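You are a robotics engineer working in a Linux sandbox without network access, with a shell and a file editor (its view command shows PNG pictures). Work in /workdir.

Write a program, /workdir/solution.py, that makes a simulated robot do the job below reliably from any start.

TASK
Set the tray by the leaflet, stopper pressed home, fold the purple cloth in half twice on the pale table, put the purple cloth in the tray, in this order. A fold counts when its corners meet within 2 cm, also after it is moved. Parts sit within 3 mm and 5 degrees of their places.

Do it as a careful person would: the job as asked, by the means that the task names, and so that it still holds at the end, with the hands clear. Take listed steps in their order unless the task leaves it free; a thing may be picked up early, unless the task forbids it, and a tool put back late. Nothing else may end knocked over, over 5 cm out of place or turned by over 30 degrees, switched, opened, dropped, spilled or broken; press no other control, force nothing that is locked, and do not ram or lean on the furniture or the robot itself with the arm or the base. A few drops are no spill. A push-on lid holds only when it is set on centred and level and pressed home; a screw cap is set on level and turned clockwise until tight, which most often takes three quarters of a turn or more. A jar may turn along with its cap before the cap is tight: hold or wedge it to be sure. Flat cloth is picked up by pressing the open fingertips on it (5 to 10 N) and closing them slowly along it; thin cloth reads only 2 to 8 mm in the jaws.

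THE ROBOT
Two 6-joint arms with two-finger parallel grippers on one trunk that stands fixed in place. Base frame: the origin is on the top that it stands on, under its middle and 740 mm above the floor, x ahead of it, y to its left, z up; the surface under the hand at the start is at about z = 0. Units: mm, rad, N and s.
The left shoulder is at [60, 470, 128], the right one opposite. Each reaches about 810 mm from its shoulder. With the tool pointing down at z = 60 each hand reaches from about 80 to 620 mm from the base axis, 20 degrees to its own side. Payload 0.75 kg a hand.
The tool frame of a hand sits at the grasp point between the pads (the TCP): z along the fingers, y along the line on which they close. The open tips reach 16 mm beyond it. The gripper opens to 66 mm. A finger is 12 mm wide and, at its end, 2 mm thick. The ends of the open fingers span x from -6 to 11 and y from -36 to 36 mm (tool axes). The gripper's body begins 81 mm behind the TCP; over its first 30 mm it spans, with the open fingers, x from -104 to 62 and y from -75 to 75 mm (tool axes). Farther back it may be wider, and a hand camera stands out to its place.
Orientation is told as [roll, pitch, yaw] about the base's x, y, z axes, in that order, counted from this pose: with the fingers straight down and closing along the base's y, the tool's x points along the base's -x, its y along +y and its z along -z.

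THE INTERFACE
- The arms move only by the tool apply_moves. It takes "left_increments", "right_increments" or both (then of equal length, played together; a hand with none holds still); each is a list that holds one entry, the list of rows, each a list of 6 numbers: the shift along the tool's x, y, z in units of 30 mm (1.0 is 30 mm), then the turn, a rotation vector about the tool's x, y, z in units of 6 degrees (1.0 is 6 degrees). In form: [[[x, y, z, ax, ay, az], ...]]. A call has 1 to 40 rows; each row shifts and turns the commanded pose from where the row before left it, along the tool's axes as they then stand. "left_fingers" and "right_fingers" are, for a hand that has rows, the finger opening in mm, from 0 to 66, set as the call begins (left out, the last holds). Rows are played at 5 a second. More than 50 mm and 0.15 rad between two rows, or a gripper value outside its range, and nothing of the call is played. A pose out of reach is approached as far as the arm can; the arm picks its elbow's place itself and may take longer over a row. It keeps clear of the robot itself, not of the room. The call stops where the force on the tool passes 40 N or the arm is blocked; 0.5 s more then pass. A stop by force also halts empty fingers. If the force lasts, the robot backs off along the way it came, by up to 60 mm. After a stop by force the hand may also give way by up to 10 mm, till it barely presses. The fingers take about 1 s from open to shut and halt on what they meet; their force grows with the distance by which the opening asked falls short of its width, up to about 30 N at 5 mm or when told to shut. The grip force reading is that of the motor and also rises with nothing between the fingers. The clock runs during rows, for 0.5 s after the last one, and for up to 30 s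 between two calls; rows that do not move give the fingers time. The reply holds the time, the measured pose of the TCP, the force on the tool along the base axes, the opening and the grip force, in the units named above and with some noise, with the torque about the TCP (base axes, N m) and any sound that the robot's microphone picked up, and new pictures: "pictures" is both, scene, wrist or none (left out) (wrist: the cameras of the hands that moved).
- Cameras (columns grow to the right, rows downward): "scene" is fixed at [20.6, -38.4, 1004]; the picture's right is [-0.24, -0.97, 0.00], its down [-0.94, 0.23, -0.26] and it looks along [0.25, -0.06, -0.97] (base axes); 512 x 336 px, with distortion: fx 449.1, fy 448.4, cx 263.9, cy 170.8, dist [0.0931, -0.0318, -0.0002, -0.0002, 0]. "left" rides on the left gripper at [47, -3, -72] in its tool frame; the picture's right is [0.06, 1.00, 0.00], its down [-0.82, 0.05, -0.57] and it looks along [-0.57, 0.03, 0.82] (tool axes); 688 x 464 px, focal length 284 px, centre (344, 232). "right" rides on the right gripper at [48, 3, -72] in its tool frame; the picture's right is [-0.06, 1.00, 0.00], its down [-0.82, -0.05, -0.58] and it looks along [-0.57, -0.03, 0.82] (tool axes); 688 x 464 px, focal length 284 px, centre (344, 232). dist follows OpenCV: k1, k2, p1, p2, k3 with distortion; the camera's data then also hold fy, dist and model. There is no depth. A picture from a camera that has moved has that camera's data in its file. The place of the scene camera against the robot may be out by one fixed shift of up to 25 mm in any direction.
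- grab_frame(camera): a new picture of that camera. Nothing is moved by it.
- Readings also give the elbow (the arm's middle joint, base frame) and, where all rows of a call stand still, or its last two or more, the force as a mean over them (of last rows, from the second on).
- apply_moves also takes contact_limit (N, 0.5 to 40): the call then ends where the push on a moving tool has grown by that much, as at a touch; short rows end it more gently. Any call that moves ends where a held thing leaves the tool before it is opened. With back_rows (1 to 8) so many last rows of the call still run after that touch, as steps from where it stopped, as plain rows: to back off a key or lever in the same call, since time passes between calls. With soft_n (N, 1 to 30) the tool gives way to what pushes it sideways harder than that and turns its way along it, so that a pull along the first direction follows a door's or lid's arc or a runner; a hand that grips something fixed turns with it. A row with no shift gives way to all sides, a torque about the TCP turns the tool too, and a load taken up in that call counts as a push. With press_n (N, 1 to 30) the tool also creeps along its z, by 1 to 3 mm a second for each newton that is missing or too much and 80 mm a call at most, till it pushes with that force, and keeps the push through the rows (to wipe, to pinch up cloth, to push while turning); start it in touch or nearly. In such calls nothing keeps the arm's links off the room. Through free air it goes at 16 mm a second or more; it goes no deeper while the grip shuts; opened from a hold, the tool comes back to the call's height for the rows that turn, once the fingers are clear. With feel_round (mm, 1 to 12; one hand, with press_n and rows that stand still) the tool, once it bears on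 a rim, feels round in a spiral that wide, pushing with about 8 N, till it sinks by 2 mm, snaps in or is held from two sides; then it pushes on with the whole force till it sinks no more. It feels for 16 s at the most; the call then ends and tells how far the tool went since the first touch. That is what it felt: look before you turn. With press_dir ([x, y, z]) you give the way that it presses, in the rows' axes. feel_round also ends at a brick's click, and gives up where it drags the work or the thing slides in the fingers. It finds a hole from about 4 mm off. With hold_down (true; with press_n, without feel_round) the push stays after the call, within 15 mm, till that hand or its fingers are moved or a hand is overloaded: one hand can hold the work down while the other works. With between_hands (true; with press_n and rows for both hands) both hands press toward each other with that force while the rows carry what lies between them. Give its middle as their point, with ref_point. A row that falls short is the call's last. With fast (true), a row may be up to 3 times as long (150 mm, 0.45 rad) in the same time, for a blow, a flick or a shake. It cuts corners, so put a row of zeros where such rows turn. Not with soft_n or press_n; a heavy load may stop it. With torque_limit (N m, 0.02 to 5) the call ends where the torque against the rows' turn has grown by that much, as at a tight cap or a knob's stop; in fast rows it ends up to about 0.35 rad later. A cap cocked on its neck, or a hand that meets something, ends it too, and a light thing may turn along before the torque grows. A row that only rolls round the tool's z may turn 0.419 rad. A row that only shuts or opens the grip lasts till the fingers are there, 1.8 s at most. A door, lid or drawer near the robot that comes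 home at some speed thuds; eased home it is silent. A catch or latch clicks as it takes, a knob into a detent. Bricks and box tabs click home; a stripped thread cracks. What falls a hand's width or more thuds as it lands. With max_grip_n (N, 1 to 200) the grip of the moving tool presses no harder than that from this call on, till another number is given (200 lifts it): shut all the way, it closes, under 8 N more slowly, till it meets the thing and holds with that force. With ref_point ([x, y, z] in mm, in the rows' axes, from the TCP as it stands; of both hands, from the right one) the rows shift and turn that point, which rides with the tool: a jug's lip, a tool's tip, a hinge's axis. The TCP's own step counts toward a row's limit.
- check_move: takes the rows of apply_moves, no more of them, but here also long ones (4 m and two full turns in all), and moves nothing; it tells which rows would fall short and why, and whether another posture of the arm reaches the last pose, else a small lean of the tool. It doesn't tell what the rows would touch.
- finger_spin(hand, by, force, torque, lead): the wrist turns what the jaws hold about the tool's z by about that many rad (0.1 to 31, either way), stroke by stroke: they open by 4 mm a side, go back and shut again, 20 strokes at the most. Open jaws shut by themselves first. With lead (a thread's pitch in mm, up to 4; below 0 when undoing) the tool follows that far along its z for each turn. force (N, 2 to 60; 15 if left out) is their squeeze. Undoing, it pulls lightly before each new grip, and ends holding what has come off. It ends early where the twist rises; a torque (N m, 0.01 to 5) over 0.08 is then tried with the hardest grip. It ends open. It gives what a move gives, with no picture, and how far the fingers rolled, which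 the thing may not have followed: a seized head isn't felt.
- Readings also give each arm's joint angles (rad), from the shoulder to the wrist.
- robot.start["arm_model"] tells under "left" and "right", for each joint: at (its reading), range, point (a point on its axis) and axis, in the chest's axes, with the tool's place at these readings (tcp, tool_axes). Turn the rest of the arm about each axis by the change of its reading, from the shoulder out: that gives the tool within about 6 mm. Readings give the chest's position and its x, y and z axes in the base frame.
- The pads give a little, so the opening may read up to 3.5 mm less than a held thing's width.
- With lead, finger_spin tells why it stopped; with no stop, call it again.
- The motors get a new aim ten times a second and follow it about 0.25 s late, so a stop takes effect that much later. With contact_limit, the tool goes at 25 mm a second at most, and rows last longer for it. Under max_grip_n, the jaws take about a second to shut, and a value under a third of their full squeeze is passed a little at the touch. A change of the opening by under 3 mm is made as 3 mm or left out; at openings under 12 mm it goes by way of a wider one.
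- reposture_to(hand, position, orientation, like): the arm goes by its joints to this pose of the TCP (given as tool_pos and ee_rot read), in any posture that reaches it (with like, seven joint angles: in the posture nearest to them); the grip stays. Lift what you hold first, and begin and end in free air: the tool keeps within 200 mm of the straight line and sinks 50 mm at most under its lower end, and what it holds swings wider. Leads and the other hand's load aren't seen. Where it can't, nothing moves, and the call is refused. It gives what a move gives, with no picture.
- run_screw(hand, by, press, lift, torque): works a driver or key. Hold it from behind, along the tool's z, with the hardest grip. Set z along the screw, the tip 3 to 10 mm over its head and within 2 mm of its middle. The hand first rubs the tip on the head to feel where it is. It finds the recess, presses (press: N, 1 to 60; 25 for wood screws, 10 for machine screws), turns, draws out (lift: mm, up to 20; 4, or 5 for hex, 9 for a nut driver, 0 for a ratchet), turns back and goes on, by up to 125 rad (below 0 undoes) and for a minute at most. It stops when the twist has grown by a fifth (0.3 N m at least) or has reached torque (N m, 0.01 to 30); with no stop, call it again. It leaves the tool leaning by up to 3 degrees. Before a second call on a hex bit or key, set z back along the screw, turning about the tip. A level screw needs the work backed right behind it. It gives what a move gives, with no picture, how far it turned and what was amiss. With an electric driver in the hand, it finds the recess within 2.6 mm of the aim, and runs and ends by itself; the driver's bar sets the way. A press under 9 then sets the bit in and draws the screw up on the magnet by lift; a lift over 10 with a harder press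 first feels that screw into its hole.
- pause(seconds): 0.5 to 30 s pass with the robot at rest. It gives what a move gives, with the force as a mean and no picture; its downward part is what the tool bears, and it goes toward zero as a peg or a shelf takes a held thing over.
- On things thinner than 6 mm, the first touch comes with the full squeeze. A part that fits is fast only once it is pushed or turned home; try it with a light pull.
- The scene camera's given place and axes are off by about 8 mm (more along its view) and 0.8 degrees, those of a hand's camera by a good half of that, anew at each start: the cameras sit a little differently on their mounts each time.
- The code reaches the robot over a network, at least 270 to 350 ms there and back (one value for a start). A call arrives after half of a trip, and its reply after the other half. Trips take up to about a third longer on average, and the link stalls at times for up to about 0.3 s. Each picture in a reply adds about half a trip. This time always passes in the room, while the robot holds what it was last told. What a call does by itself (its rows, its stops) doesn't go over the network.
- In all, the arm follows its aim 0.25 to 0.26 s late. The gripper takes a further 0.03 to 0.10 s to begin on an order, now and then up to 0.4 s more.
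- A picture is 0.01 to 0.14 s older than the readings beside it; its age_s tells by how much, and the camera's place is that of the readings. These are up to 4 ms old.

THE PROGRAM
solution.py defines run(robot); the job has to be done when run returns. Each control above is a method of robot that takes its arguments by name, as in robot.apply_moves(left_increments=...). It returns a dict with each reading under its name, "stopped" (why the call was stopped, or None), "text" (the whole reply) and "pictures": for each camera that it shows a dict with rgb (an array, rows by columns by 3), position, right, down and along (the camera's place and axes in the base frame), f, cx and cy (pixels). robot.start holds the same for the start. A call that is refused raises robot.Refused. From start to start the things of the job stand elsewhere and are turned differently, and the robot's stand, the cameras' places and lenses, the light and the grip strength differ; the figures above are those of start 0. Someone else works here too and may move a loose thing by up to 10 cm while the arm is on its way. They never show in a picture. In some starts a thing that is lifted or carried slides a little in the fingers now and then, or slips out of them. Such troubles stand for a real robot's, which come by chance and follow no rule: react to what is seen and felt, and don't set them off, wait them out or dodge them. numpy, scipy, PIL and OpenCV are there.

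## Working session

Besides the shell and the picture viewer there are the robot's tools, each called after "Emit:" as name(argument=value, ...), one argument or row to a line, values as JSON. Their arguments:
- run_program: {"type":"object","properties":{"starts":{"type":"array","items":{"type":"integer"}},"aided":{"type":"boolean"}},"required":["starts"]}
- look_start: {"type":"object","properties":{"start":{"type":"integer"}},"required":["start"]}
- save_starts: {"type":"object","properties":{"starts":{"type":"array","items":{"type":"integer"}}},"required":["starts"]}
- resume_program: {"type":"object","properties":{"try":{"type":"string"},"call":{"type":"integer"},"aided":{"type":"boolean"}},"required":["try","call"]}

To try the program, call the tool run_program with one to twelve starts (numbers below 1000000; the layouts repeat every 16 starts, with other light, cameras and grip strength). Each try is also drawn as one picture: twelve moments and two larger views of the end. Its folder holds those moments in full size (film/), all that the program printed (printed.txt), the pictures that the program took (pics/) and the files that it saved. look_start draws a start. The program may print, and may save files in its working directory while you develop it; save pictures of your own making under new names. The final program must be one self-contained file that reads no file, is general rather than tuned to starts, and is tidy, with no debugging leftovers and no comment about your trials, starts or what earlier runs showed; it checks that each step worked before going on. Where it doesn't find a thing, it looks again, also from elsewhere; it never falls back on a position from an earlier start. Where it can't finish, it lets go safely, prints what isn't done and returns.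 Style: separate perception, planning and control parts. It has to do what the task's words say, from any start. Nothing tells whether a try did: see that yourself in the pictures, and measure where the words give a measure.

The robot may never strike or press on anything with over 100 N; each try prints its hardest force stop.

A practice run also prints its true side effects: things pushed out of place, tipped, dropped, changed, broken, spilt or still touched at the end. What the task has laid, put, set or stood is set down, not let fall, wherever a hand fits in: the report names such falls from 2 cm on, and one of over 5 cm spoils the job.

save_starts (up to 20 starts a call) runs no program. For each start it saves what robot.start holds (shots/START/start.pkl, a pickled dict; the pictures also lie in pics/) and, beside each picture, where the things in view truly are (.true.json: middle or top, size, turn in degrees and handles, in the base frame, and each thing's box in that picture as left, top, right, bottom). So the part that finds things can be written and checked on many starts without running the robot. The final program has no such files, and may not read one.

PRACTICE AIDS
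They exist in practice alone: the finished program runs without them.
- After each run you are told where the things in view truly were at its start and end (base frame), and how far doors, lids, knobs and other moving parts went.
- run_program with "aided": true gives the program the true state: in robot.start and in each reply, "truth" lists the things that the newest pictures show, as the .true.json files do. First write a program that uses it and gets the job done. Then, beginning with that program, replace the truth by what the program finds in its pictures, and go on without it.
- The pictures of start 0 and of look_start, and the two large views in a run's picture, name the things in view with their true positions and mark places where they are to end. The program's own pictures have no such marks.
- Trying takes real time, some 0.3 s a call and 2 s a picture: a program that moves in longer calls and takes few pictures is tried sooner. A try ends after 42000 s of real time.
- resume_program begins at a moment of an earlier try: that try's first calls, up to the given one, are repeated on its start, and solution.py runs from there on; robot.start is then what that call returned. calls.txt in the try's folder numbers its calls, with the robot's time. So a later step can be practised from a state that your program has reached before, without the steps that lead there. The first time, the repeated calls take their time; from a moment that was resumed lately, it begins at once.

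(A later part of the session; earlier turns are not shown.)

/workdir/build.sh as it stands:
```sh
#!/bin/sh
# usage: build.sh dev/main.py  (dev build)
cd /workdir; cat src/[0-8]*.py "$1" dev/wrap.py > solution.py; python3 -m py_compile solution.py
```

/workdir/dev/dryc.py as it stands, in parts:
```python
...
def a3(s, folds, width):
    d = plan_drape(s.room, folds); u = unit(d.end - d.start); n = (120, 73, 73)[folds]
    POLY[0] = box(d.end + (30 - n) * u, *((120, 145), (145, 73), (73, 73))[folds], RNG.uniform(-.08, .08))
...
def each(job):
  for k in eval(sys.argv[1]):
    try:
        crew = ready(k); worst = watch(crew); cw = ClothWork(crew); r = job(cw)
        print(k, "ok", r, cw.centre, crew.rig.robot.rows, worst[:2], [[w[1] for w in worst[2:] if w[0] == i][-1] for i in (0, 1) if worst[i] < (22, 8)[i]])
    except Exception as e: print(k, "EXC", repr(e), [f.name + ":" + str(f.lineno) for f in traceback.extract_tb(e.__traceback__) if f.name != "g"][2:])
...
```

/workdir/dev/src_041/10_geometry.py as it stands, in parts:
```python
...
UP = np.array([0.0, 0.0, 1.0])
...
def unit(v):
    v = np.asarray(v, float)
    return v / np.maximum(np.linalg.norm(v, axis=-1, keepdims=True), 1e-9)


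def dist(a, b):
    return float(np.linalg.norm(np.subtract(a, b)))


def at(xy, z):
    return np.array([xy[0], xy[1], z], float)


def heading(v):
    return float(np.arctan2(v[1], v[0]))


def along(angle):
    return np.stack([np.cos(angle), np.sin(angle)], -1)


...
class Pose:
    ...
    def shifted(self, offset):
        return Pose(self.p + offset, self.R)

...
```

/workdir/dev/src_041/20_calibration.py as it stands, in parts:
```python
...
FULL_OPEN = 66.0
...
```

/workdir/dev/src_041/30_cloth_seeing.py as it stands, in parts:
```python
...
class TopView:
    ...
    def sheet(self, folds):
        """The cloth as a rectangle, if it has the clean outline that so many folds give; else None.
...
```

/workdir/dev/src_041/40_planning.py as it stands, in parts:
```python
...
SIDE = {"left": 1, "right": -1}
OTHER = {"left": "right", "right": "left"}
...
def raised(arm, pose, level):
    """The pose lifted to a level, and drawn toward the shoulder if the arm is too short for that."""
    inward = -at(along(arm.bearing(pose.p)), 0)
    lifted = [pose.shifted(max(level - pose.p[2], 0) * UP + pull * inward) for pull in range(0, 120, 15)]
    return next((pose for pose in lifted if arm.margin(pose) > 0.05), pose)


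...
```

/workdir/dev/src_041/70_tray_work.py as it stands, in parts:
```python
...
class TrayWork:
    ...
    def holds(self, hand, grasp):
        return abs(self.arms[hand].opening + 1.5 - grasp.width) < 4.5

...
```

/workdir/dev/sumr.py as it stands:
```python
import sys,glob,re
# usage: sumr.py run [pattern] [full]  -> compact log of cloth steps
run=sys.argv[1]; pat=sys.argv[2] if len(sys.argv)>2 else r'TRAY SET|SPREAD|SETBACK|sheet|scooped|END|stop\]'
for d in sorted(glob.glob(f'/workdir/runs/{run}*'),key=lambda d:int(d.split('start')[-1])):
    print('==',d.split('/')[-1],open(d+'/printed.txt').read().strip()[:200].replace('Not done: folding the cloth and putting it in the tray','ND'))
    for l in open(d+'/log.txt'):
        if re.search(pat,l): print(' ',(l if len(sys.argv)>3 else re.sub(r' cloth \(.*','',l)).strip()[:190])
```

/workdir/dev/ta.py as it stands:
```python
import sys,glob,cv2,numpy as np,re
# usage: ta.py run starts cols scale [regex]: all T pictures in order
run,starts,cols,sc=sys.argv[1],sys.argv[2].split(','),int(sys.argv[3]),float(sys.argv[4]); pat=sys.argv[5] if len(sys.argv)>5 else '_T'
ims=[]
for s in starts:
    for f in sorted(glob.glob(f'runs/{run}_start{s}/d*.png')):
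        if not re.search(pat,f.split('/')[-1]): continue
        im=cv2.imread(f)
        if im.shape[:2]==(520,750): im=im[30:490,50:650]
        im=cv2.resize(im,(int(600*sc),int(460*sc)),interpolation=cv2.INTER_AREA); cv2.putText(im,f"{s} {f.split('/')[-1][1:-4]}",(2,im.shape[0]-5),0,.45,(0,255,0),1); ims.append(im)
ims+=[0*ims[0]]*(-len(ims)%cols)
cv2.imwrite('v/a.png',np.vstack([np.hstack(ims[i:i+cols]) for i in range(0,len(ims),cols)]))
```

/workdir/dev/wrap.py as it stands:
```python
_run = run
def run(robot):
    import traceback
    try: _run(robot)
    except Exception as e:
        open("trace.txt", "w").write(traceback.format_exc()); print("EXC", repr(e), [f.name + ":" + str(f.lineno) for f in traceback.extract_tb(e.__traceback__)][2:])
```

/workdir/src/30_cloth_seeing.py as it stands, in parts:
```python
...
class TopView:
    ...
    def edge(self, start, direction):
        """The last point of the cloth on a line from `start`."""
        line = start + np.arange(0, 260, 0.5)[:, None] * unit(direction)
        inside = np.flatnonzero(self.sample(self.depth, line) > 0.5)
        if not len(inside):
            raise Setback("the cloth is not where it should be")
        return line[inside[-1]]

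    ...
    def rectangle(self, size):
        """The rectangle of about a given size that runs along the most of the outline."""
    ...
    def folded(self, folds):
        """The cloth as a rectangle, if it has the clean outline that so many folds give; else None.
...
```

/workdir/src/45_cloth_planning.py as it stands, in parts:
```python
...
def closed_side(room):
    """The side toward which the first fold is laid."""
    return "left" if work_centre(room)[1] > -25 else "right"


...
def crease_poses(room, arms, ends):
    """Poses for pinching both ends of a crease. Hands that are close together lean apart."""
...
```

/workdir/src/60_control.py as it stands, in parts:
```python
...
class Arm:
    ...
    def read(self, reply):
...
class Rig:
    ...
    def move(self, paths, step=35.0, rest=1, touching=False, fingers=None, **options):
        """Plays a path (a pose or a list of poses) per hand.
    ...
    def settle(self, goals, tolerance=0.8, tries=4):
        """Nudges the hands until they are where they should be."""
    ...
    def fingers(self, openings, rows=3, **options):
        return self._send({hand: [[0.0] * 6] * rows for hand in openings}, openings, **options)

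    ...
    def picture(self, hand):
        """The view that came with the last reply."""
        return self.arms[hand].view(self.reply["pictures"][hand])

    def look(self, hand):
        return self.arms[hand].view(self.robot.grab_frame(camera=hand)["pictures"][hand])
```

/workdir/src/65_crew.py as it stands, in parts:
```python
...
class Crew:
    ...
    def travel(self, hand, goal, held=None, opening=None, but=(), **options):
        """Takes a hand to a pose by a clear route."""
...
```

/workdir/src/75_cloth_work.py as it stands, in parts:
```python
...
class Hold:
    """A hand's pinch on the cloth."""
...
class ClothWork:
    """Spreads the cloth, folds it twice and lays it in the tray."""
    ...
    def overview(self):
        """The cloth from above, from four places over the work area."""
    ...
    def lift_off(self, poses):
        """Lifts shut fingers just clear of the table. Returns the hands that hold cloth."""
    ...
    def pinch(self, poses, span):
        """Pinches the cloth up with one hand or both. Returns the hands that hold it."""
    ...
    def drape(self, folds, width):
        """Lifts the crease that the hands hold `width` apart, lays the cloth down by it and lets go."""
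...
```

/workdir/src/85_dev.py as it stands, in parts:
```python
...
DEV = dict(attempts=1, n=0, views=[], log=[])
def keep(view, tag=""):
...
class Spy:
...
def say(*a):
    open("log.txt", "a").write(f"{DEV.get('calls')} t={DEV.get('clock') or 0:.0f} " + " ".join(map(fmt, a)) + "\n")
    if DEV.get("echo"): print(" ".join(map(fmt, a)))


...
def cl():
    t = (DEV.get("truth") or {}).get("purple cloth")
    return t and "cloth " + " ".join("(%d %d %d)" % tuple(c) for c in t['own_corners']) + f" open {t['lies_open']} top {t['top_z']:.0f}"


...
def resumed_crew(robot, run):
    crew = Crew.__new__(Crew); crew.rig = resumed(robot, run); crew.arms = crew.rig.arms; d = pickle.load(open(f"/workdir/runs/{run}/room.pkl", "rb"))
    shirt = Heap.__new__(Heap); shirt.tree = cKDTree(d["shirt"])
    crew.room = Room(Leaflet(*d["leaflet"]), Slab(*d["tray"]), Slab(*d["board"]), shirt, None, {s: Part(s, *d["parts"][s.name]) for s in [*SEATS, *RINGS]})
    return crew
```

Emit:
run_program(
  starts=[32,34,35,37,40,43,44,47],
  aided=true,
)

```text
start 32: the program ran to its end; ended at 1001 s after 357 calls; force stops 1, the hardest at 47 N; side effects: none; picture: runs/042_start32/film.png
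truly, at the start (base frame, mm): compress tray middle [321.0, -365.0, 11.0], turned -94.0 degrees; teal flask middle [435.0, 15.0, 36.0], turned 173.0 degrees; dipping bowl middle [394.0, 180.0, 25.0], turned 92.0 degrees; cork stopper middle [317.0, 234.0, 21.0], turned -66.0 degrees; purple cloth middle [379.0, -24.0, 21.0], its own corners [[407.0, 13.0, 3.0], [388.0, -100.0, 1.0], [336.0, 37.0, 21.0], [369.0, 98.0, 2.0]], 22% lying open; pale table top [335.0, -60.0, 0.0], turned -90.0 degrees; tray top [324.0, -320.0, 8.0], turned -94.0 degrees; small board middle [308.0, 230.0, 10.0], turned -66.0 degrees; leaflet middle [593.0, -53.0, 133.0], turned -95.0 degrees; yellow t-shirt middle [323.0, 445.0, 35.0], its own corners (two of the hem, then the upper outer ends) [[262.0, 443.0, 2.0], [320.0, 448.0, 1.0], [357.0, 352.0, 1.0], [280.0, 516.0, 1.0]], the middle of its top edge [407.0, 431.0, 2.0], 19% lying open
truly, at the end (base frame, mm): compress tray middle [321.0, -365.0, 11.0], turned -94.0 degrees; teal flask middle [366.0, -470.0, 44.0], turned -130.0 degrees; dipping bowl middle [269.0, -464.0, 29.0], turned -7.0 degrees; cork stopper middle [366.0, -470.0, 81.0], turned -164.0 degrees; purple cloth middle [242.0, 52.0, 12.0], its own corners [[163.0, 26.0, 6.0], [269.0, 150.0, 24.0], [278.0, 161.0, 12.0], [152.0, -59.0, 2.0]], 35% lying open; pale table top [335.0, -60.0, 0.0], turned -90.0 degrees; tray top [324.0, -320.0, 8.0], turned -94.0 degrees; yellow t-shirt middle [323.0, 445.0, 35.0], its own corners (two of the hem, then the upper outer ends) [[262.0, 443.0, 2.0], [320.0, 448.0, 1.0], [357.0, 352.0, 1.0], [280.0, 516.0, 1.0]], the middle of its top edge [407.0, 431.0, 2.0], 19% lying open; small board middle [307.0, 231.0, 10.0], turned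 -66.0 degrees
Not done: folding the cloth and putting it in the tray (the cloth is not folded twice and in the tray).

start 34: the program ran to its end; ended at 717 s after 281 calls; force stops 0; side effects: none; picture: runs/042_start34/film.png
truly, at the start (base frame, mm): compress tray middle [313.0, -361.0, 11.0], turned -87.0 degrees; teal flask middle [424.0, -4.0, 36.0], turned 23.0 degrees; dipping bowl middle [205.0, 243.0, 29.0], turned -119.0 degrees; cork stopper middle [318.0, 243.0, 21.0], turned -94.0 degrees; purple cloth middle [326.0, -6.0, 20.0], its own corners [[344.0, 39.0, 3.0], [346.0, -89.0, 1.0], [331.0, 1.0, 36.0], [295.0, 84.0, 1.0]], 26% lying open; pale table top [335.0, -60.0, 0.0], turned -90.0 degrees; tray top [311.0, -317.0, 8.0], turned -87.0 degrees; small board middle [308.0, 243.0, 10.0], turned -94.0 degrees; leaflet middle [615.0, -70.0, 133.0], turned -92.0 degrees; yellow t-shirt middle [323.0, 445.0, 35.0], its own corners (two of the hem, then the upper outer ends) [[262.0, 443.0, 2.0], [320.0, 448.0, 1.0], [357.0, 352.0, 1.0], [280.0, 516.0, 1.0]], the middle of its top edge [407.0, 431.0, 2.0], 19% lying open
truly, at the end (base frame, mm): compress tray middle [313.0, -361.0, 11.0], turned -87.0 degrees; teal flask middle [370.0, -461.0, 44.0], turned 9.0 degrees; dipping bowl middle [273.0, -465.0, 29.0], turned 151.0 degrees; cork stopper middle [370.0, -461.0, 81.0], turned 164.0 degrees; purple cloth middle [343.0, -56.0, 4.0], its own corners [[284.0, -143.0, 2.0], [257.0, -112.0, 2.0], [257.0, -110.0, 1.0], [268.0, -79.0, 1.0]], 28% lying open; pale table top [335.0, -60.0, 0.0], turned -90.0 degrees; tray top [311.0, -317.0, 8.0], turned -87.0 degrees; yellow t-shirt middle [323.0, 445.0, 35.0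], its own corners (two of the hem, then the upper outer ends) [[262.0, 443.0, 2.0], [320.0, 448.0, 1.0], [357.0, 352.0, 1.0], [280.0, 516.0, 1.0]], the middle of its top edge [407.0, 431.0, 2.0], 19% lying open; small board middle [307.0, 244.0, 10.0], turned -94.0 degrees
Not done: folding the cloth and putting it in the tray (the cloth is not folded twice and in the tray).

start 35: the program ran to its end; ended at 638 s after 253 calls; force stops 0; side effects: none; picture: runs/042_start35/film.png
truly, at the start (base frame, mm): compress tray middle [347.0, -368.0, 11.0], turned -87.0 degrees; teal flask middle [365.0, 183.0, 44.0], turned 147.0 degrees; dipping bowl middle [443.0, 32.0, 21.0], turned 80.0 degrees; cork stopper middle [338.0, 238.0, 21.0], turned -93.0 degrees; purple cloth middle [350.0, 4.0, 19.0], its own corners [[378.0, 50.0, 1.0], [365.0, -74.0, 1.0], [311.0, 62.0, 22.0], [327.0, 128.0, 2.0]], 23% lying open; pale table top [335.0, -60.0, 0.0], turned -90.0 degrees; tray top [344.0, -323.0, 8.0], turned -87.0 degrees; small board middle [328.0, 239.0, 10.0], turned -93.0 degrees; leaflet middle [616.0, -51.0, 133.0], turned -92.0 degrees; yellow t-shirt middle [323.0, 445.0, 35.0], its own corners (two of the hem, then the upper outer ends) [[262.0, 443.0, 2.0], [320.0, 448.0, 1.0], [357.0, 352.0, 1.0], [280.0, 516.0, 1.0]], the middle of its top edge [407.0, 431.0, 2.0], 19% lying open
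truly, at the end (base frame, mm): compress tray middle [347.0, -368.0, 11.0], turned -87.0 degrees; teal flask middle [406.0, -466.0, 44.0], turned 42.0 degrees; dipping bowl middle [309.0, -472.0, 29.0], turned 66.0 degrees; cork stopper middle [406.0, -466.0, 81.0], turned 164.0 degrees; purple cloth middle [344.0, -56.0, 5.0], its own corners [[265.0, -122.0, 1.0], [267.0, -121.0, 2.0], [312.0, -142.0, 2.0], [268.0, -114.0, 1.0]], 27% lying open; pale table top [335.0, -60.0, 0.0], turned -90.0 degrees; tray top [344.0, -323.0, 8.0], turned -87.0 degrees; yellow t-shirt middle [323.0, 445.0, 35.0], its own corners (two of the hem, then the upper outer ends) [[262.0, 443.0, 2.0], [320.0, 448.0, 1.0], [357.0, 352.0, 1.0], [280.0, 516.0, 1.0]], the middle of its top edge [407.0, 431.0, 2.0], 19% lying open; small board middle [327.0, 240.0, 10.0], turned -93.0 degrees
Not done: folding the cloth and putting it in the tray (the cloth is not folded twice and in the tray).

start 37: the program ran to its end; ended at 684 s after 258 calls; force stops 0; side effects: none; picture: runs/042_start37/film.png
truly, at the start (base frame, mm): compress tray middle [355.0, -409.0, 11.0], turned -110.0 degrees; teal flask middle [234.0, 309.0, 18.0], turned -9.0 degrees; dipping bowl middle [447.0, -65.0, 21.0], turned -150.0 degrees; cork stopper middle [306.0, 185.0, 21.0], turned -99.0 degrees; purple cloth middle [298.0, -55.0, 18.0], its own corners [[336.0, -20.0, 2.0], [343.0, -150.0, 1.0], [275.0, 8.0, 34.0], [270.0, 65.0, 4.0]], 24% lying open; pale table top [335.0, -110.0, 0.0], turned -90.0 degrees; tray top [370.0, -367.0, 8.0], turned -110.0 degrees; small board middle [296.0, 187.0, 10.0], turned -99.0 degrees; leaflet middle [620.0, -110.0, 133.0], turned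 -90.0 degrees; yellow t-shirt middle [323.0, 395.0, 34.0], its own corners (two of the hem, then the upper outer ends) [[263.0, 393.0, 2.0], [320.0, 398.0, 1.0], [357.0, 302.0, 1.0], [280.0, 466.0, 1.0]], the middle of its top edge [407.0, 381.0, 2.0], 19% lying open
truly, at the end (base frame, mm): compress tray middle [355.0, -408.0, 11.0], turned -110.0 degrees; teal flask middle [369.0, -522.0, 44.0], turned 156.0 degrees; dipping bowl middle [278.0, -489.0, 29.0], turned 165.0 degrees; cork stopper middle [369.0, -522.0, 81.0], turned -148.0 degrees; purple cloth middle [332.0, -70.0, 9.0], its own corners [[263.0, -51.0, 27.0], [247.0, -60.0, 1.0], [289.0, 19.0, 1.0], [266.0, 2.0, 1.0]], 27% lying open; pale table top [335.0, -110.0, 0.0], turned -90.0 degrees; tray top [370.0, -366.0, 8.0], turned -110.0 degrees; yellow t-shirt middle [323.0, 395.0, 34.0], its own corners (two of the hem, then the upper outer ends) [[263.0, 393.0, 2.0], [320.0, 398.0, 1.0], [357.0, 302.0, 1.0], [280.0, 466.0, 1.0]], the middle of its top edge [407.0, 381.0, 2.0], 19% lying open; small board middle [295.0, 187.0, 10.0], turned -99.0 degrees
Not done: folding the cloth and putting it in the tray (the cloth is not folded twice and in the tray).

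start 40: the program ran to its end; ended at 677 s after 267 calls; force stops 0; side effects: none; picture: runs/042_start40/film.png
truly, at the start (base frame, mm): compress tray middle [332.0, -377.0, 11.0], turned -99.0 degrees; teal flask middle [454.0, -149.0, 36.0], turned -117.0 degrees; dipping bowl middle [176.0, 245.0, 21.0], turned 144.0 degrees; cork stopper middle [359.0, 259.0, 21.0], turned -89.0 degrees; purple cloth middle [405.0, -44.0, 20.0], its own corners [[431.0, 1.0, 3.0], [444.0, -118.0, 1.0], [374.0, 3.0, 26.0], [368.0, 70.0, 3.0]], 24% lying open; pale table top [335.0, -60.0, 0.0], turned -90.0 degrees; tray top [339.0, -332.0, 8.0], turned -99.0 degrees; small board middle [349.0, 259.0, 10.0], turned -89.0 degrees; leaflet middle [614.0, -39.0, 133.0], turned -94.0 degrees; yellow t-shirt middle [324.0, 445.0, 35.0], its own corners (two of the hem, then the upper outer ends) [[263.0, 443.0, 2.0], [320.0, 448.0, 1.0], [357.0, 352.0, 1.0], [280.0, 516.0, 1.0]], the middle of its top edge [407.0, 431.0, 2.0], 19% lying open
truly, at the end (base frame, mm): compress tray middle [334.0, -377.0, 11.0], turned -99.0 degrees; teal flask middle [371.0, -485.0, 44.0], turned 164.0 degrees; dipping bowl middle [275.0, -471.0, 29.0], turned 45.0 degrees; cork stopper middle [371.0, -485.0, 81.0], turned 151.0 degrees; purple cloth middle [332.0, -49.0, 7.0], its own corners [[244.0, -94.0, 1.0], [230.0, -70.0, 3.0], [266.0, -117.0, 1.0], [289.0, -140.0, 6.0]], 29% lying open; pale table top [335.0, -60.0, 0.0], turned -90.0 degrees; tray top [341.0, -332.0, 8.0], turned -99.0 degrees; yellow t-shirt middle [324.0, 445.0, 35.0], its own corners (two of the hem, then the upper outer ends) [[263.0, 443.0, 2.0], [320.0, 448.0, 1.0], [357.0,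 352.0, 1.0], [280.0, 516.0, 1.0]], the middle of its top edge [407.0, 431.0, 2.0], 19% lying open; small board middle [348.0, 260.0, 10.0], turned -89.0 degrees
Not done: folding the cloth and putting it in the tray (the cloth is not folded twice and in the tray).

start 43: the program ran to its end; ended at 713 s after 285 calls; force stops 0; side effects: none; picture: runs/042_start43/film.png
truly, at the start (base frame, mm): compress tray middle [328.0, -339.0, 11.0], turned -98.0 degrees; teal flask middle [430.0, 79.0, 36.0], turned -140.0 degrees; dipping bowl middle [225.0, 318.0, 29.0], turned -139.0 degrees; cork stopper middle [319.0, 284.0, 21.0], turned -85.0 degrees; purple cloth middle [321.0, 78.0, 18.0], its own corners [[363.0, 110.0, 1.0], [337.0, -11.0, 1.0], [326.0, 122.0, 30.0], [320.0, 204.0, 3.0]], 24% lying open; pale table top [335.0, -10.0, 0.0], turned -90.0 degrees; tray top [334.0, -294.0, 8.0], turned -98.0 degrees; small board middle [309.0, 283.0, 10.0], turned -85.0 degrees; leaflet middle [611.0, -12.0, 133.0], turned -89.0 degrees; yellow t-shirt middle [324.0, 495.0, 35.0], its own corners (two of the hem, then the upper outer ends) [[263.0, 493.0, 2.0], [320.0, 498.0, 1.0], [357.0, 402.0, 1.0], [280.0, 566.0, 1.0]], the middle of its top edge [407.0, 481.0, 2.0], 19% lying open
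truly, at the end (base frame, mm): compress tray middle [328.0, -339.0, 11.0], turned -98.0 degrees; teal flask middle [366.0, -447.0, 44.0], turned -170.0 degrees; dipping bowl middle [270.0, -434.0, 29.0], turned 109.0 degrees; cork stopper middle [366.0, -447.0, 81.0], turned 167.0 degrees; purple cloth middle [339.0, -41.0, 4.0], its own corners [[262.0, -99.0, 2.0], [257.0, -101.0, 3.0], [279.0, -102.0, 1.0], [264.0, -95.0, 1.0]], 26% lying open; pale table top [335.0, -10.0, 0.0], turned -90.0 degrees; tray top [334.0, -294.0, 8.0], turned -98.0 degrees; yellow t-shirt middle [324.0, 495.0, 35.0], its own corners (two of the hem, then the upper outer ends) [[263.0, 493.0, 2.0], [320.0, 498.0, 1.0], [357.0, 402.0, 1.0], [280.0, 566.0, 1.0]], the middle of its top edge [407.0, 481.0, 2.0], 19% lying open; small board middle [308.0, 283.0, 10.0], turned -85.0 degrees
Not done: folding the cloth and putting it in the tray (the cloth is not folded twice and in the tray).

start 44: the program ran to its end; ended at 686 s after 267 calls; force stops 0; side effects: none; picture: runs/042_start44/film.png
truly, at the start (base frame, mm): compress tray middle [351.0, -408.0, 11.0], turned -72.0 degrees; teal flask middle [387.0, 21.0, 36.0], turned 102.0 degrees; dipping bowl middle [246.0, 214.0, 29.0], turned 7.0 degrees; cork stopper middle [317.0, 187.0, 21.0], turned -79.0 degrees; purple cloth middle [371.0, -74.0, 19.0], its own corners [[392.0, -30.0, 1.0], [415.0, -149.0, 1.0], [367.0, -34.0, 39.0], [349.0, 47.0, 1.0]], 24% lying open; pale table top [335.0, -110.0, 0.0], turned -90.0 degrees; tray top [337.0, -365.0, 8.0], turned -72.0 degrees; small board middle [307.0, 185.0, 10.0], turned -79.0 degrees; leaflet middle [624.0, -122.0, 133.0], turned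 -88.0 degrees; yellow t-shirt middle [324.0, 395.0, 35.0], its own corners (two of the hem, then the upper outer ends) [[263.0, 393.0, 2.0], [320.0, 398.0, 1.0], [357.0, 302.0, 1.0], [280.0, 466.0, 1.0]], the middle of its top edge [407.0, 381.0, 2.0], 19% lying open
truly, at the end (base frame, mm): compress tray middle [352.0, -408.0, 11.0], turned -72.0 degrees; teal flask middle [435.0, -488.0, 44.0], turned 27.0 degrees; dipping bowl middle [342.0, -519.0, 29.0], turned -98.0 degrees; cork stopper middle [435.0, -488.0, 81.0], turned 175.0 degrees; purple cloth middle [355.0, -354.0, 11.0], its own corners [[267.0, -311.0, 9.0], [275.0, -315.0, 9.0], [267.0, -304.0, 9.0], [266.0, -307.0, 9.0]], 27% lying open; pale table top [335.0, -110.0, 0.0], turned -90.0 degrees; tray top [338.0, -365.0, 8.0], turned -72.0 degrees; yellow t-shirt middle [324.0, 395.0, 35.0], its own corners (two of the hem, then the upper outer ends) [[263.0, 393.0, 2.0], [320.0, 398.0, 1.0], [357.0, 302.0, 1.0], [280.0, 466.0, 1.0]], the middle of its top edge [407.0, 381.0, 2.0], 19% lying open; small board middle [307.0, 185.0, 10.0], turned -78.0 degrees; leaflet middle [624.0, -122.0, 133.0], turned -88.0 degrees
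Not done: folding the cloth and putting it in the tray (the cloth is not folded twice and in the tray).

start 47: the program ran to its end; ended at 827 s after 327 calls; force stops 0; side effects: none; picture: runs/042_start47/film.png
truly, at the start (base frame, mm): compress tray middle [310.0, -362.0, 11.0], turned -79.0 degrees; teal flask middle [472.0, -31.0, 17.0], turned 67.0 degrees; dipping bowl middle [206.0, 246.0, 29.0], turned -36.0 degrees; cork stopper middle [314.0, 233.0, 21.0], turned -93.0 degrees; purple cloth middle [367.0, 41.0, 19.0], its own corners [[376.0, 73.0, 1.0], [347.0, -47.0, 13.0], [302.0, -66.0, 1.0], [290.0, 110.0, 1.0]], 31% lying open; pale table top [335.0, -60.0, 0.0], turned -90.0 degrees; tray top [301.0, -318.0, 8.0], turned -79.0 degrees; small board middle [304.0, 233.0, 10.0], turned -93.0 degrees; leaflet middle [634.0, -87.0, 133.0], turned -90.0 degrees; yellow t-shirt middle [323.0, 445.0, 35.0], its own corners (two of the hem, then the upper outer ends) [[262.0, 443.0, 2.0], [320.0, 448.0, 1.0], [357.0, 352.0, 1.0], [280.0, 516.0, 1.0]], the middle of its top edge [407.0, 431.0, 2.0], 19% lying open
truly, at the end (base frame, mm): compress tray middle [310.0, -362.0, 11.0], turned -79.0 degrees; teal flask middle [381.0, -453.0, 44.0], turned -132.0 degrees; dipping bowl middle [285.0, -471.0, 29.0], turned -125.0 degrees; cork stopper middle [381.0, -453.0, 81.0], turned 164.0 degrees; purple cloth middle [278.0, 36.0, 3.0], its own corners [[131.0, -32.0, 4.0], [148.0, -39.0, 4.0], [429.0, -14.0, 10.0], [419.0, -28.0, 3.0]], 50% lying open; pale table top [335.0, -60.0, 0.0], turned -90.0 degrees; tray top [302.0, -318.0, 8.0], turned -79.0 degrees; yellow t-shirt middle [323.0, 445.0, 35.0], its own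 corners (two of the hem, then the upper outer ends) [[262.0, 443.0, 2.0], [320.0, 448.0, 1.0], [357.0, 352.0, 1.0], [280.0, 516.0, 1.0]], the middle of its top edge [407.0, 431.0, 2.0], 19% lying open; small board middle [304.0, 234.0, 10.0], turned -92.0 degrees
Not done: folding the cloth and putting it in the tray (the cloth is not folded twice and in the tray).
```

```bash
cd /workdir; python3 dev/sumr.py 042 'opened|sheet|SETBACK|pinch \(left right|scooped|stop\]' | cut -c1-150; python3 dev/ta.py 042 34,35,37,40,43,44,47 6 0.52 'Tover|Ttray'
```

```text
== 042_start32 ND (the cloth is not folded twice and in the tray).
  20 t=66   [stop] stopped in row 8 (right hand): the held thing left the tool; the commanded pose is now the measured one ()
  20 t=66 SETBACK a move was cut short: stopped in row 8 (right hand): the held thing left the tool; the commanded pose is now the measured one
  157 t=421   [stop] stopped in row 3 (right hand): the force on the tool passed its limit at 47 N (the readings are from after the stop); the command
  348 t=980   [stop] stopped in row 11 (right hand): the held thing left the tool; the commanded pose is now the measured one ()
  348 t=980 SETBACK a move was cut short: stopped in row 11 (right hand): the held thing left the tool; the commanded pose is now the measured one
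== 042_start34 ND (the cloth is not folded twice and in the tray).
  222 t=542 opened [280 -5.2] [238 287] 0.716 0.736 [3.8 24.0 2.3 4.0] 4.46 8.37 5.2
  232 t=567 pinch (left right) 44 (([2.2 -0.2 1.2] 15.6) ([1.7 0.2 1.6] 18.4)) 8.1 (1.9 7) (1.9 1.9)
  241 t=595 opened [283 -3.6] [239 292] 0.859 0.91 [6.1 2.1 4.0 1.2] 3.5 2.56 3.18
  251 t=620 pinch (left right) 44 (([3.2 -1.0 1.2] 12.6) ([-1.1 -0.1 1.3] 7.4)) 8.1 (2.2 1.9) (2.2 1.9)
  260 t=648 sheet 1 [273 25.7] [4.5 1.0] -3.57 0.823 [-0.9 2.8 7.2 3.4] [4.9 2.2 3.2 4.8] TRUE pairs 13 40 max 296
  270 t=681 pinch (left right) 50 (([1.1 -1.5 2.9] 9.7) ([0.3 1.2 3.9] 7.9)) 7.8 (3.2 7.7) (2.9 2.9)
  279 t=708 sheet 2 [343 -57] [10.5 30] -8.71 0.489 [25.4 24.8 20.7 20.2] [15.2 9.2 17.3 6.7] TRUE pairs 2 33 max 66
== 042_start35 ND (the cloth is not folded twice and in the tray).
  215 t=520 opened [278 -10.0] [234 290] 1.15 0.868 [15.1 3.1 2.3 2.7] 1.97 2.43 2.97
  224 t=543 pinch (left right) 44 (([1.0 -0.9 0.4] 11.8) ([0.4 1.1 1.3] 14.5)) 8.1 (5.2 2.4) (2 2.4)
  233 t=570 sheet 1 [270 28.2] [4.0 -2.0] -2.85 0.853 [-1.2 1.3 4.2 4.9] [3.3 3.5 4.4 2.0] TRUE pairs 2 2 max 291
  242 t=602 pinch (left right) 50 (([1.4 -1.2 2.0] 8.3) ([0.2 3.2 4.6] 9.2)) 8 (3.6 6.4) (3.6 2.8)
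  251 t=629 sheet 2 [340 -65] [9.5 8.5] -1.56 0.679 [4.9 -1.6 15.4 10.7] [4.9 2.7 14.1 2.1] TRUE pairs 2 7 max 52
== 042_start37 ND (the cloth is not folded twice and in the tray).
  217 t=561 opened [280 -53] [234 292] 0.286 0.776 [7.9 1.5 2.6 3.0] 1.82 2.83 2.22
  229 t=588 pinch (left right) 44 (([0.7 -1.0 -0.2] 7.8) ([1.8 2.6 -0.3] 18.9)) 8.2 (1.7 6.3) (1.7 1.7)
  238 t=616 sheet 1 [274 -104] [5.0 -0.5] -0.286 0.893 [2.5 5.7 3.0 -2.3] [3.5 2.1 2.8 1.7] TRUE pairs 2 5 max 297
  247 t=648 pinch (left right) 50 (([-0.5 -1.6 1.9] 8.8) ([0.8 1.0 1.9] 8.3)) 8.1 (3 2.6) (2 2.6)
  256 t=675 sheet 2 [332 -65] [14.5 11.5] 11.4 0.511 [16.4 28.1 10.2 16.3] [10.8 25.2 3.0 10.2] TRUE pairs 29 32 max 89
== 042_start40 ND (the cloth is not folded twice and in the tray).
  227 t=554 opened [289 -13.9] [235 292] 5.29 0.867 [2.2 1.9 0.7 17.2] 1.89 3.11 2.35
  237 t=579 pinch (left right) 44 (([-0.4 -1.0 3.0] 14.2) ([1.1 0.4 3.7] 9.1)) 8 (4.9 2.3) (1.8 2.3)
  246 t=607 sheet 1 [276 35] [6.0 0.5] -0.573 0.889 [-0.4 -1.0 4.0 4.4] [1.7 2.8 4.0 2.3] TRUE pairs 4 6 max 293
  256 t=640 pinch (left right) 50 (([1.7 -4.2 4.9] 10.5) ([1.5 3.4 5.5] 10.6)) 7.9 (3.6 4.4) (3.4 1.8)
  265 t=668 sheet 2 [334 -53] [24.5 10.5] -15.2 0.492 [22.4 7.0 22.7 23.5] [2.3 12.7 15.4 14.2] TRUE pairs 28 32 max 92
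== 042_start43 ND (the cloth is not folded twice and in the tray).
  227 t=548   [stop] stopped in row 4 (left hand): the held thing left the tool; the commanded pose is now the measured one ()
  245 t=592 opened [285 13.1] [230 288] -2.72 0.848 [8.2 1.4 4.4 -1.6] 2.21 2.47 1.87
  255 t=616 pinch (left right) 44 (([-1.1 1.6 1.5] 12.5) ([1.6 0.5 2.5] 7.9)) 8 (4.2 3.9) (2 1.7)
  264 t=643 sheet 1 [275 42] [3.5 -6.0] 1.58 0.874 [-2.6 -1.5 8.3 3.8] [2.0 2.4 3.7 1.4] TRUE pairs 2 7 max 290
  274 t=676 pinch (left right) 50 (([0.1 0.2 3.4] 9.4) ([0.3 0.4 4.9] 10.3)) 7.8 (4.2 2.8) (3.4 2.8)
  283 t=704 sheet 2 [343 -42] [6.0 2.0] -6.43 0.831 [14.3 7.5 3.9 3.4] [6.5 2.5 2.7 1.5] TRUE pairs 5 5 max 22
== 042_start44 ND (the cloth is not folded twice and in the tray).
  191 t=460 opened [283 -74] [230 288] 4.57 0.79 [0.6 -1.4 3.3 6.3] 1.34 2.22 2.04
  201 t=484 pinch (left right) 44 (([-0.4 -1.3 1.1] 9.6) ([0.8 0.6 1.2] 8.3)) 8 (2.4 2.4) (2.4 2.4)
  210 t=511 sheet 1 [274 -95] [4.0 -5.5] -0.716 0.88 [5.7 2.5 0.0 -2.9] [2.8 1.8 2.2 3.3] TRUE pairs 3 8 max 291
  220 t=544 pinch (left right) 50 (([1.0 -1.9 3.5] 6.4) ([1.7 2.1 2.5] 11.4)) 8.1 (4.2 4.1) (4.2 3.7)
  229 t=571 sheet 2 [333 -63] [6.0 2.0] 1.15 0.941 [4.6 1.9 7.4 6.7] [1.6 2.5 2.3 1.4] TRUE pairs 2 4 max 14
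  247 t=612 scooped 2.9 TRUE pairs 4 5 max 10
  255 t=641 sheet 2 [349 -358] [14.0 11.0] 15 0.79 [-1.8 4.9 8.6 1.2] [4.8 4.1 2.5 3.2] TRUE pairs 3 4 max 14
== 042_start47 ND (the cloth is not folded twice and in the tray).
  304 t=767 opened [290 -24.5] [226 288] 6 0.762 [0.5 4.5 8.7 18.6] 3.32 2.83 2.49
  316 t=790 pinch (left right) 44 (([0.5 -1.0 -0.1] 15.1) ([0.7 1.4 -0.5] 6.5)) 4.7 (1.8 1.8) (1.8 1.8)
  325 t=818 sheet 1 [278 36] [7.5 -4.0] 3.42 0.853 [4.1 3.6 11.3 12.3] [2.7 3.2 3.2 3.8] TRUE pairs 18 19 max 299
```

View /workdir/v/a.png

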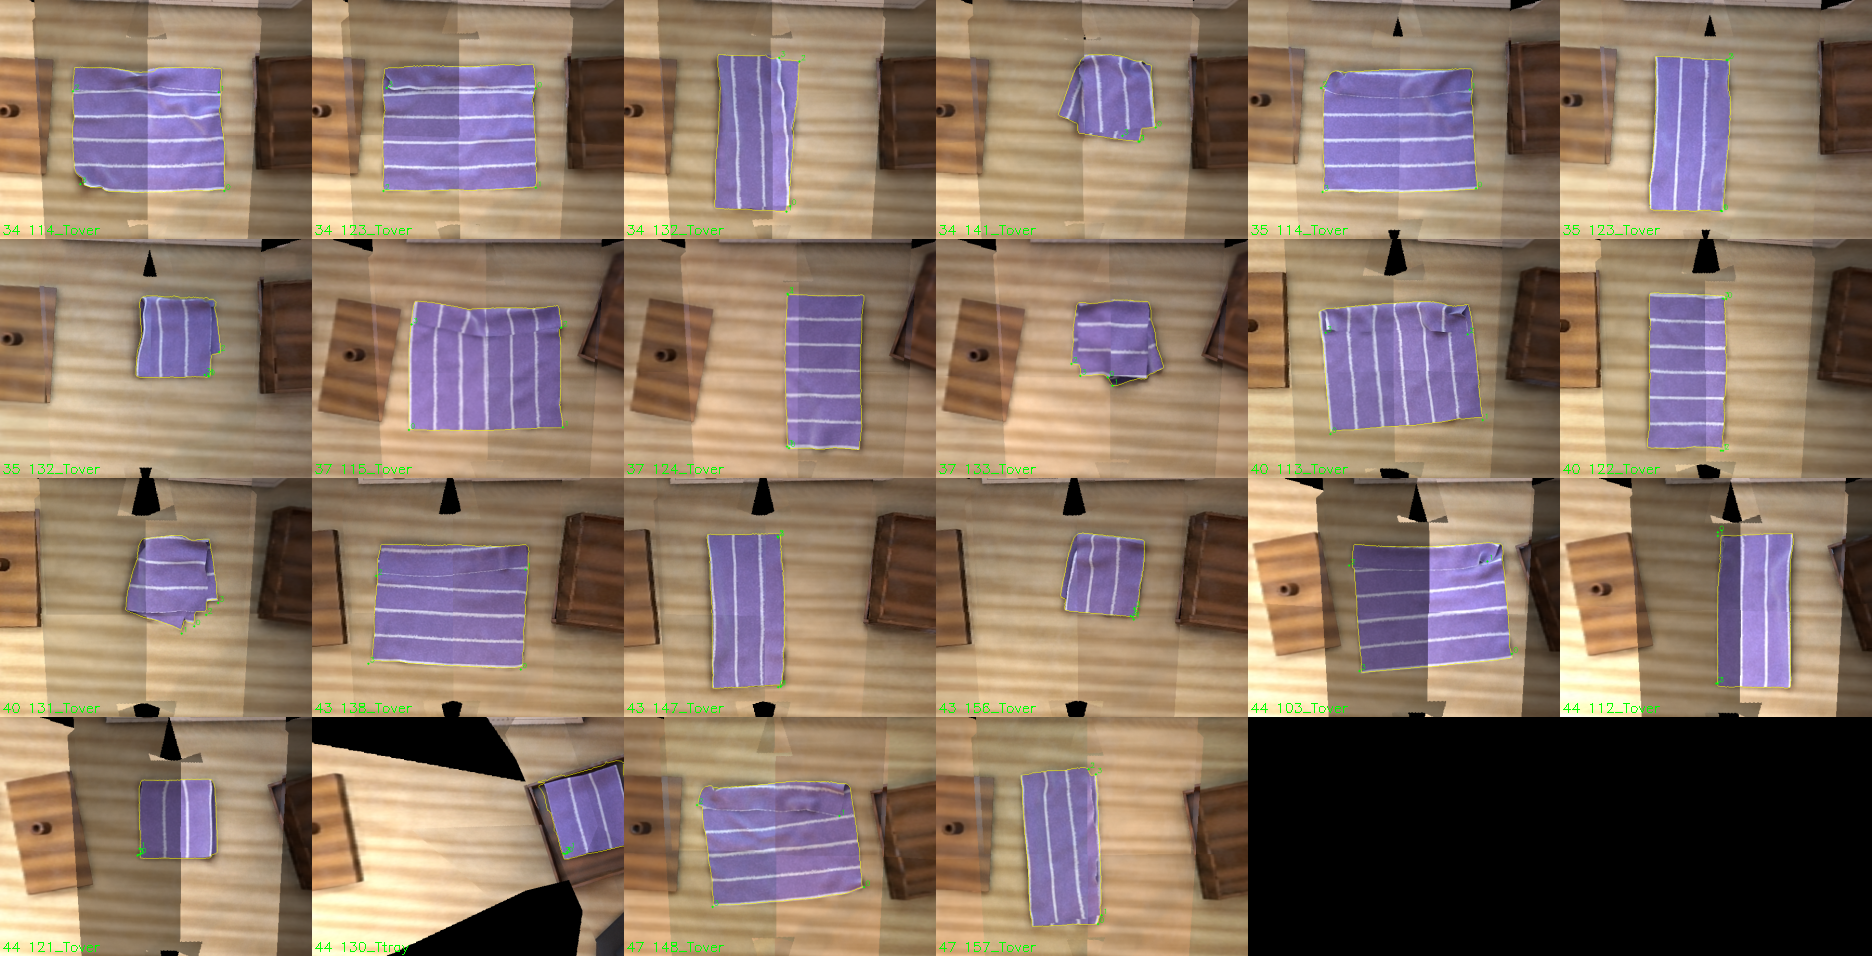

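```bash
cd /workdir
for s in 34 35 37 40 43 44; do echo == $s; grep -A7 "pinch (left right) 50" runs/042_start$s/log.txt | grep -E "pinch|holding|hung|laid|overview" | cut -d' ' -f3- | sed 's/ open.*//; s/[()]//g' | cut -c1-130; done; for s in 34 47; do grep -E "hung 1|laid 1" runs/042_start$s/log.txt; done; ls runs/042_start35 | tail -22 | tr '\n' ' '
```

```text
== 34
pinch left right 50 [1.1 -1.5 2.9] 9.7 [0.3 1.2 3.9] 7.9 7.8 3.2 7.7 2.9 2.9
holding left 2.9 10.2 right 2.9 13
hung 2 [216 -7.9 166] cloth 202 -152 63 205 -129 34 214 -131 32 222 -92 39
holding left 3.2 11.7 right 2.9 13
laid 2 [413 -10.2 13.6] cloth 310 -157 2 278 -130 2 278 -127 1 284 -95 1
overview cloth 284 -143 2 257 -112 2 257 -110 1 268 -79 1
== 35
pinch left right 50 [1.4 -1.2 2.0] 8.3 [0.2 3.2 4.6] 9.2 8 3.6 6.4 3.6 2.8
holding left 3.6 7.5 right 2.8 5.8
hung 2 [216 -8.3 169] cloth 204 -112 29 201 -111 35 231 -133 56 217 -107 29
holding left 3.6 7.4 right 2.8 6.3
laid 2 [410 -8.5 8.5] cloth 282 -129 1 283 -129 2 328 -148 1 284 -121 1
overview cloth 265 -122 1 267 -121 2 312 -142 2 268 -114 1
== 37
pinch left right 50 [-0.5 -1.6 1.9] 8.8 [0.8 1.0 1.9] 8.3 8.1 3 2.6 2 2.6
holding left 2 31.9 right 2.6 32.4
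hung 2 [217 -5.9 170] cloth 227 -66 1 250 -68 1 233 7 37 194 8 39
holding left 2 31.7 right 2.6 31.7
laid 2 [412 -7.4 8.3] cloth 282 -51 28 260 -60 1 304 19 1 286 7 1
overview cloth 263 -51 27 247 -60 1 289 19 1 266 2 1
== 40
pinch left right 50 [1.7 -4.2 4.9] 10.5 [1.5 3.4 5.5] 10.6 7.9 3.6 4.4 3.4 1.8
holding left 3.4 6.7 right 1.8 33
hung 2 [220 -5.0 173] cloth 208 -75 11 198 -48 10 198 -98 35 224 -110 29
holding left 3.9 8 right 1.8 33.2
laid 2 [413 -8.2 7.8] cloth 259 -92 1 246 -69 2 281 -119 1 302 -141 3
overview cloth 244 -94 1 230 -70 3 266 -117 1 289 -140 6
== 43
pinch left right 50 [0.1 0.2 3.4] 9.4 [0.3 0.4 4.9] 10.3 7.8 4.2 2.8 3.4 2.8
holding left 2.2 29.7 right 2.8 8.3
hung 2 [218 -7.7 171] cloth 198 -97 38 189 -104 44 226 -104 38 209 -103 33
holding left 2.2 30.2 right 2.8 8.3
laid 2 [411 -11.4 9.0] cloth 281 -102 2 276 -105 3 296 -107 1 282 -100 1
overview cloth 262 -99 2 257 -101 3 279 -102 1 264 -95 1
== 44
pinch left right 50 [1.0 -1.9 3.5] 6.4 [1.7 2.1 2.5] 11.4 8.1 4.2 4.1 4.2 3.7
holding left 4.2 10.9 right 3.7 3.7
hung 2 [216 -7.3 171] cloth 224 12 34 240 9 44 206 18 38 219 16 36
holding left 4.2 11.5 right 4.1 5.4
laid 2 [412 -12.0 10.7] cloth 285 11 1 295 11 1 283 16 2 284 15 1
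overview cloth 265 10 1 276 11 1 263 15 2 264 14 1
252 t=627 hung 1 [407 -106 173] cloth (140 -125 37) (128 -103 38) (421 -106 28) (423 -105 69) open 0.14 top 187
254 t=634 laid 1 [411 107 4.0] cloth (129 -24 4) (119 -16 1) (412 -42 1) (419 -3 1) open 0.5 top 20
317 t=798 hung 1 [410 -109 173] cloth (129 -102 42) (148 -117 39) (432 -128 67) (418 -85 48) open 0.11 top 188
319 t=805 laid 1 [407 100 4.6] cloth (126 -18 11) (140 -26 8) (428 -15 11) (418 -28 3) open 0.49 top 22
d119_over_left.png d120_over_right.png d121_over_left.png d122_over_right.png d123_Tover.png d124_Tends.png d125_hover_left.png d126_hover_right.png d127_hung_scene.png d128_over_left.png d129_over_right.png d130_over_left.png d131_over_right.png d132_Tover.png film film.png log.txt pics printed.txt room.pkl solution.py views.pkl 
```

```bash
cd /workdir && cat > dev/x1.py <<'E'
def state(robot, runs):
    c = robot.start["clock"]; key = min(runs, key=lambda k: abs(k - c)); run, job = runs[key]
    robot = Spy(robot); crew = resumed_crew(robot, run); job(crew, ClothWork(crew))
def nextvar(V):
    f = "/workdir/dev/counter"; k = int(open(f).read()); open(f, "w").write(str(k + 1)); say("VARIANT", k, V[k % len(V)]); return V[k % len(V)]
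E
cat > dev/x6.py <<'E'
def trial(crew, cw):
    mode, lift, inset, span, z = nextvar(VARS)
    rig, arms, room = cw.rig, cw.arms, cw.room
    top = cw.overview(); sheet = top.folded(1) or top.rectangle(np.array([290, 145.])); c = closed_side(room); o = OTHER[c]
    ends = {}
    for hand, side in SIDE.items():
        outward = along(sheet.yaw + side * np.pi / 2); ends[hand] = top.edge(sheet.centre, outward) - (12 if hand == c else inset) * outward
    poses = crease_poses(room, arms, ends)
    hold = lambda h: cw.holds.update({h: Hold(poses[h].R, heading(ends[OTHER[h]] - ends[h]), span)})
    for hand, pose in poses.items(): crew.travel(hand, pose.shifted((0, SIDE[hand] * 110, 90)), opening=FULL_OPEN)
    rig.move({h: p.shifted((60 if h == c else 70) * UP) for h, p in poses.items()})
    cw.pinch({c: poses[c]}, 50) or cw.pinch({c: poses[c]}, 50); hold(c); keep(rig.look(o), "one"); say("one", cl())
    inward = at(unit(ends[o] - ends[c]), 0); reach = 132 - np.sqrt(132 ** 2 - lift ** 2)
    rig.move({c: poses[c].shifted(lift * UP), o: poses[o].shifted(70 * UP)}, step=10, fingers={o: span}, pictures="wrist"); keep(rig.picture(o), "tent"); keep(rig.picture(c), "tent"); say("tent", arms[c].opening, cl())
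    po = poses[o].shifted(-reach * inward)
    if mode == "press": cw.pinch({o: po}, span)
    else:
        rig.move({o: po.shifted(25 * UP)}); rig.move({o: po.shifted(z * UP)}, step=8); rig.settle({o: po.shifted(z * UP)}, 0.7, 3); keep(rig.look(o), "down"); say("down", arms[o].tips, cl())
        rig.fingers({o: 0}, rows=2); say("shut", arms[o].opening); cw.lift_off({o: po.shifted(z * UP)})
    hold(o); keep(rig.look(o), "two"); say("two", arms[o].opening, cl())
    cw.drape(2, dist(*ends.values()) - 3)
    rig.move({hand: raised(arm, arm.pose.shifted((0, SIDE[hand] * 100, 0)), 130) for hand, arm in arms.items()})
    cw.overview().folded(2)
VARS = [("air", 45, 32, 50, 7), ("press", 45, 32, 50, 0)]
def run(robot): state(robot, {570: ("042_start35", trial), 616: ("042_start37", trial), 607: ("042_start40", trial)})
E
cat > dev/dx.py <<'E'
exec(open('/workdir/dev/dryc.py').read())
exec(open('/workdir/dev/x1.py').read()); exec(open('/workdir/dev/' + sys.argv[3]).read())
def scene(*a): pass
DEV["truth"] = {"purple cloth": None}
def job(cw):
    a3(cw, int(sys.argv[4]), 0); trial(cw.crew, cw)
each(job); open('/workdir/dev/counter','w').write('0')
E
echo 0 > dev/counter; python3 dev/dx.py "[3,3]" q x6.py 1; cat dev/x1.py dev/x6.py > dev/_m.py; ./build.sh dev/_m.py
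```

```text
3 ok None [275. -10.] 398 [29, 43] []
3 ok None [275. -10.] 412 [27, 45] []
```

Emit:
resume_program(
  try="042_start35",
  call=233,
  aided=true,
)

```text
start 35: the program ran to its end; ended at 651 s after 30 calls; force stops 0; side effects: none; picture: runs/043_start35/film.png
truly, at the start (base frame, mm): compress tray middle [347.0, -368.0, 11.0], turned -87.0 degrees; teal flask middle [365.0, 183.0, 44.0], turned 147.0 degrees; dipping bowl middle [443.0, 32.0, 21.0], turned 80.0 degrees; cork stopper middle [338.0, 238.0, 21.0], turned -93.0 degrees; purple cloth middle [350.0, 4.0, 19.0], its own corners [[378.0, 50.0, 1.0], [365.0, -74.0, 1.0], [311.0, 62.0, 22.0], [327.0, 128.0, 2.0]], 23% lying open; pale table top [335.0, -60.0, 0.0], turned -90.0 degrees; tray top [344.0, -323.0, 8.0], turned -87.0 degrees; small board middle [328.0, 239.0, 10.0], turned -93.0 degrees; leaflet middle [616.0, -51.0, 133.0], turned -92.0 degrees; yellow t-shirt middle [323.0, 445.0, 35.0], its own corners (two of the hem, then the upper outer ends) [[262.0, 443.0, 2.0], [320.0, 448.0, 1.0], [357.0, 352.0, 1.0], [280.0, 516.0, 1.0]], the middle of its top edge [407.0, 431.0, 2.0], 19% lying open
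truly, at the end (base frame, mm): compress tray middle [347.0, -368.0, 11.0], turned -87.0 degrees; teal flask middle [406.0, -466.0, 44.0], turned 42.0 degrees; dipping bowl middle [309.0, -472.0, 29.0], turned 66.0 degrees; cork stopper middle [406.0, -466.0, 81.0], turned 164.0 degrees; purple cloth middle [352.0, -71.0, 6.0], its own corners [[303.0, -154.0, 2.0], [305.0, -152.0, 3.0], [306.0, -153.0, 1.0], [297.0, -145.0, 1.0]], 25% lying open; pale table top [335.0, -60.0, 0.0], turned -90.0 degrees; tray top [344.0, -323.0, 8.0], turned -87.0 degrees; small board middle [327.0, 240.0, 10.0], turned -93.0 degrees; leaflet middle [616.0, -51.0, 133.0], turned -92.0 degrees; yellow t-shirt middle [323.0, 445.0, 35.0], its own corners (two of the hem, then the upper outer ends) [[262.0, 443.0, 2.0], [320.0, 448.0, 1.0], [357.0, 352.0, 1.0], [280.0, 516.0, 1.0]], the middle of its top edge [407.0, 431.0, 2.0], 19% lying open
```

Emit:
resume_program(
  try="042_start35",
  call=233,
  aided=true,
)

```text
start 35: the program ran to its end; ended at 649 s after 30 calls; force stops 0; side effects: none; picture: runs/044_start35/film.png
truly, at the start (base frame, mm): compress tray middle [347.0, -368.0, 11.0], turned -87.0 degrees; teal flask middle [365.0, 183.0, 44.0], turned 147.0 degrees; dipping bowl middle [443.0, 32.0, 21.0], turned 80.0 degrees; cork stopper middle [338.0, 238.0, 21.0], turned -93.0 degrees; purple cloth middle [350.0, 4.0, 19.0], its own corners [[378.0, 50.0, 1.0], [365.0, -74.0, 1.0], [311.0, 62.0, 22.0], [327.0, 128.0, 2.0]], 23% lying open; pale table top [335.0, -60.0, 0.0], turned -90.0 degrees; tray top [344.0, -323.0, 8.0], turned -87.0 degrees; small board middle [328.0, 239.0, 10.0], turned -93.0 degrees; leaflet middle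 [616.0, -51.0, 133.0], turned -92.0 degrees; yellow t-shirt middle [323.0, 445.0, 35.0], its own corners (two of the hem, then the upper outer ends) [[262.0, 443.0, 2.0], [320.0, 448.0, 1.0], [357.0, 352.0, 1.0], [280.0, 516.0, 1.0]], the middle of its top edge [407.0, 431.0, 2.0], 19% lying open
truly, at the end (base frame, mm): compress tray middle [347.0, -368.0, 11.0], turned -87.0 degrees; teal flask middle [406.0, -466.0, 44.0], turned 42.0 degrees; dipping bowl middle [309.0, -472.0, 29.0], turned 66.0 degrees; cork stopper middle [406.0, -466.0, 81.0], turned 164.0 degrees; purple cloth middle [348.0, -42.0, 5.0], its own corners [[275.0, -113.0, 1.0], [274.0, -109.0, 1.0], [270.0, -83.0, 1.0], [263.0, -82.0, 1.0]], 25% lying open; pale table top [335.0, -60.0, 0.0], turned -90.0 degrees; tray top [344.0, -323.0, 8.0], turned -87.0 degrees; small board middle [327.0, 240.0, 10.0], turned -93.0 degrees; leaflet middle [616.0, -51.0, 133.0], turned -92.0 degrees; yellow t-shirt middle [323.0, 445.0, 35.0], its own corners (two of the hem, then the upper outer ends) [[262.0, 443.0, 2.0], [320.0, 448.0, 1.0], [357.0, 352.0, 1.0], [280.0, 516.0, 1.0]], the middle of its top edge [407.0, 431.0, 2.0], 19% lying open
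```

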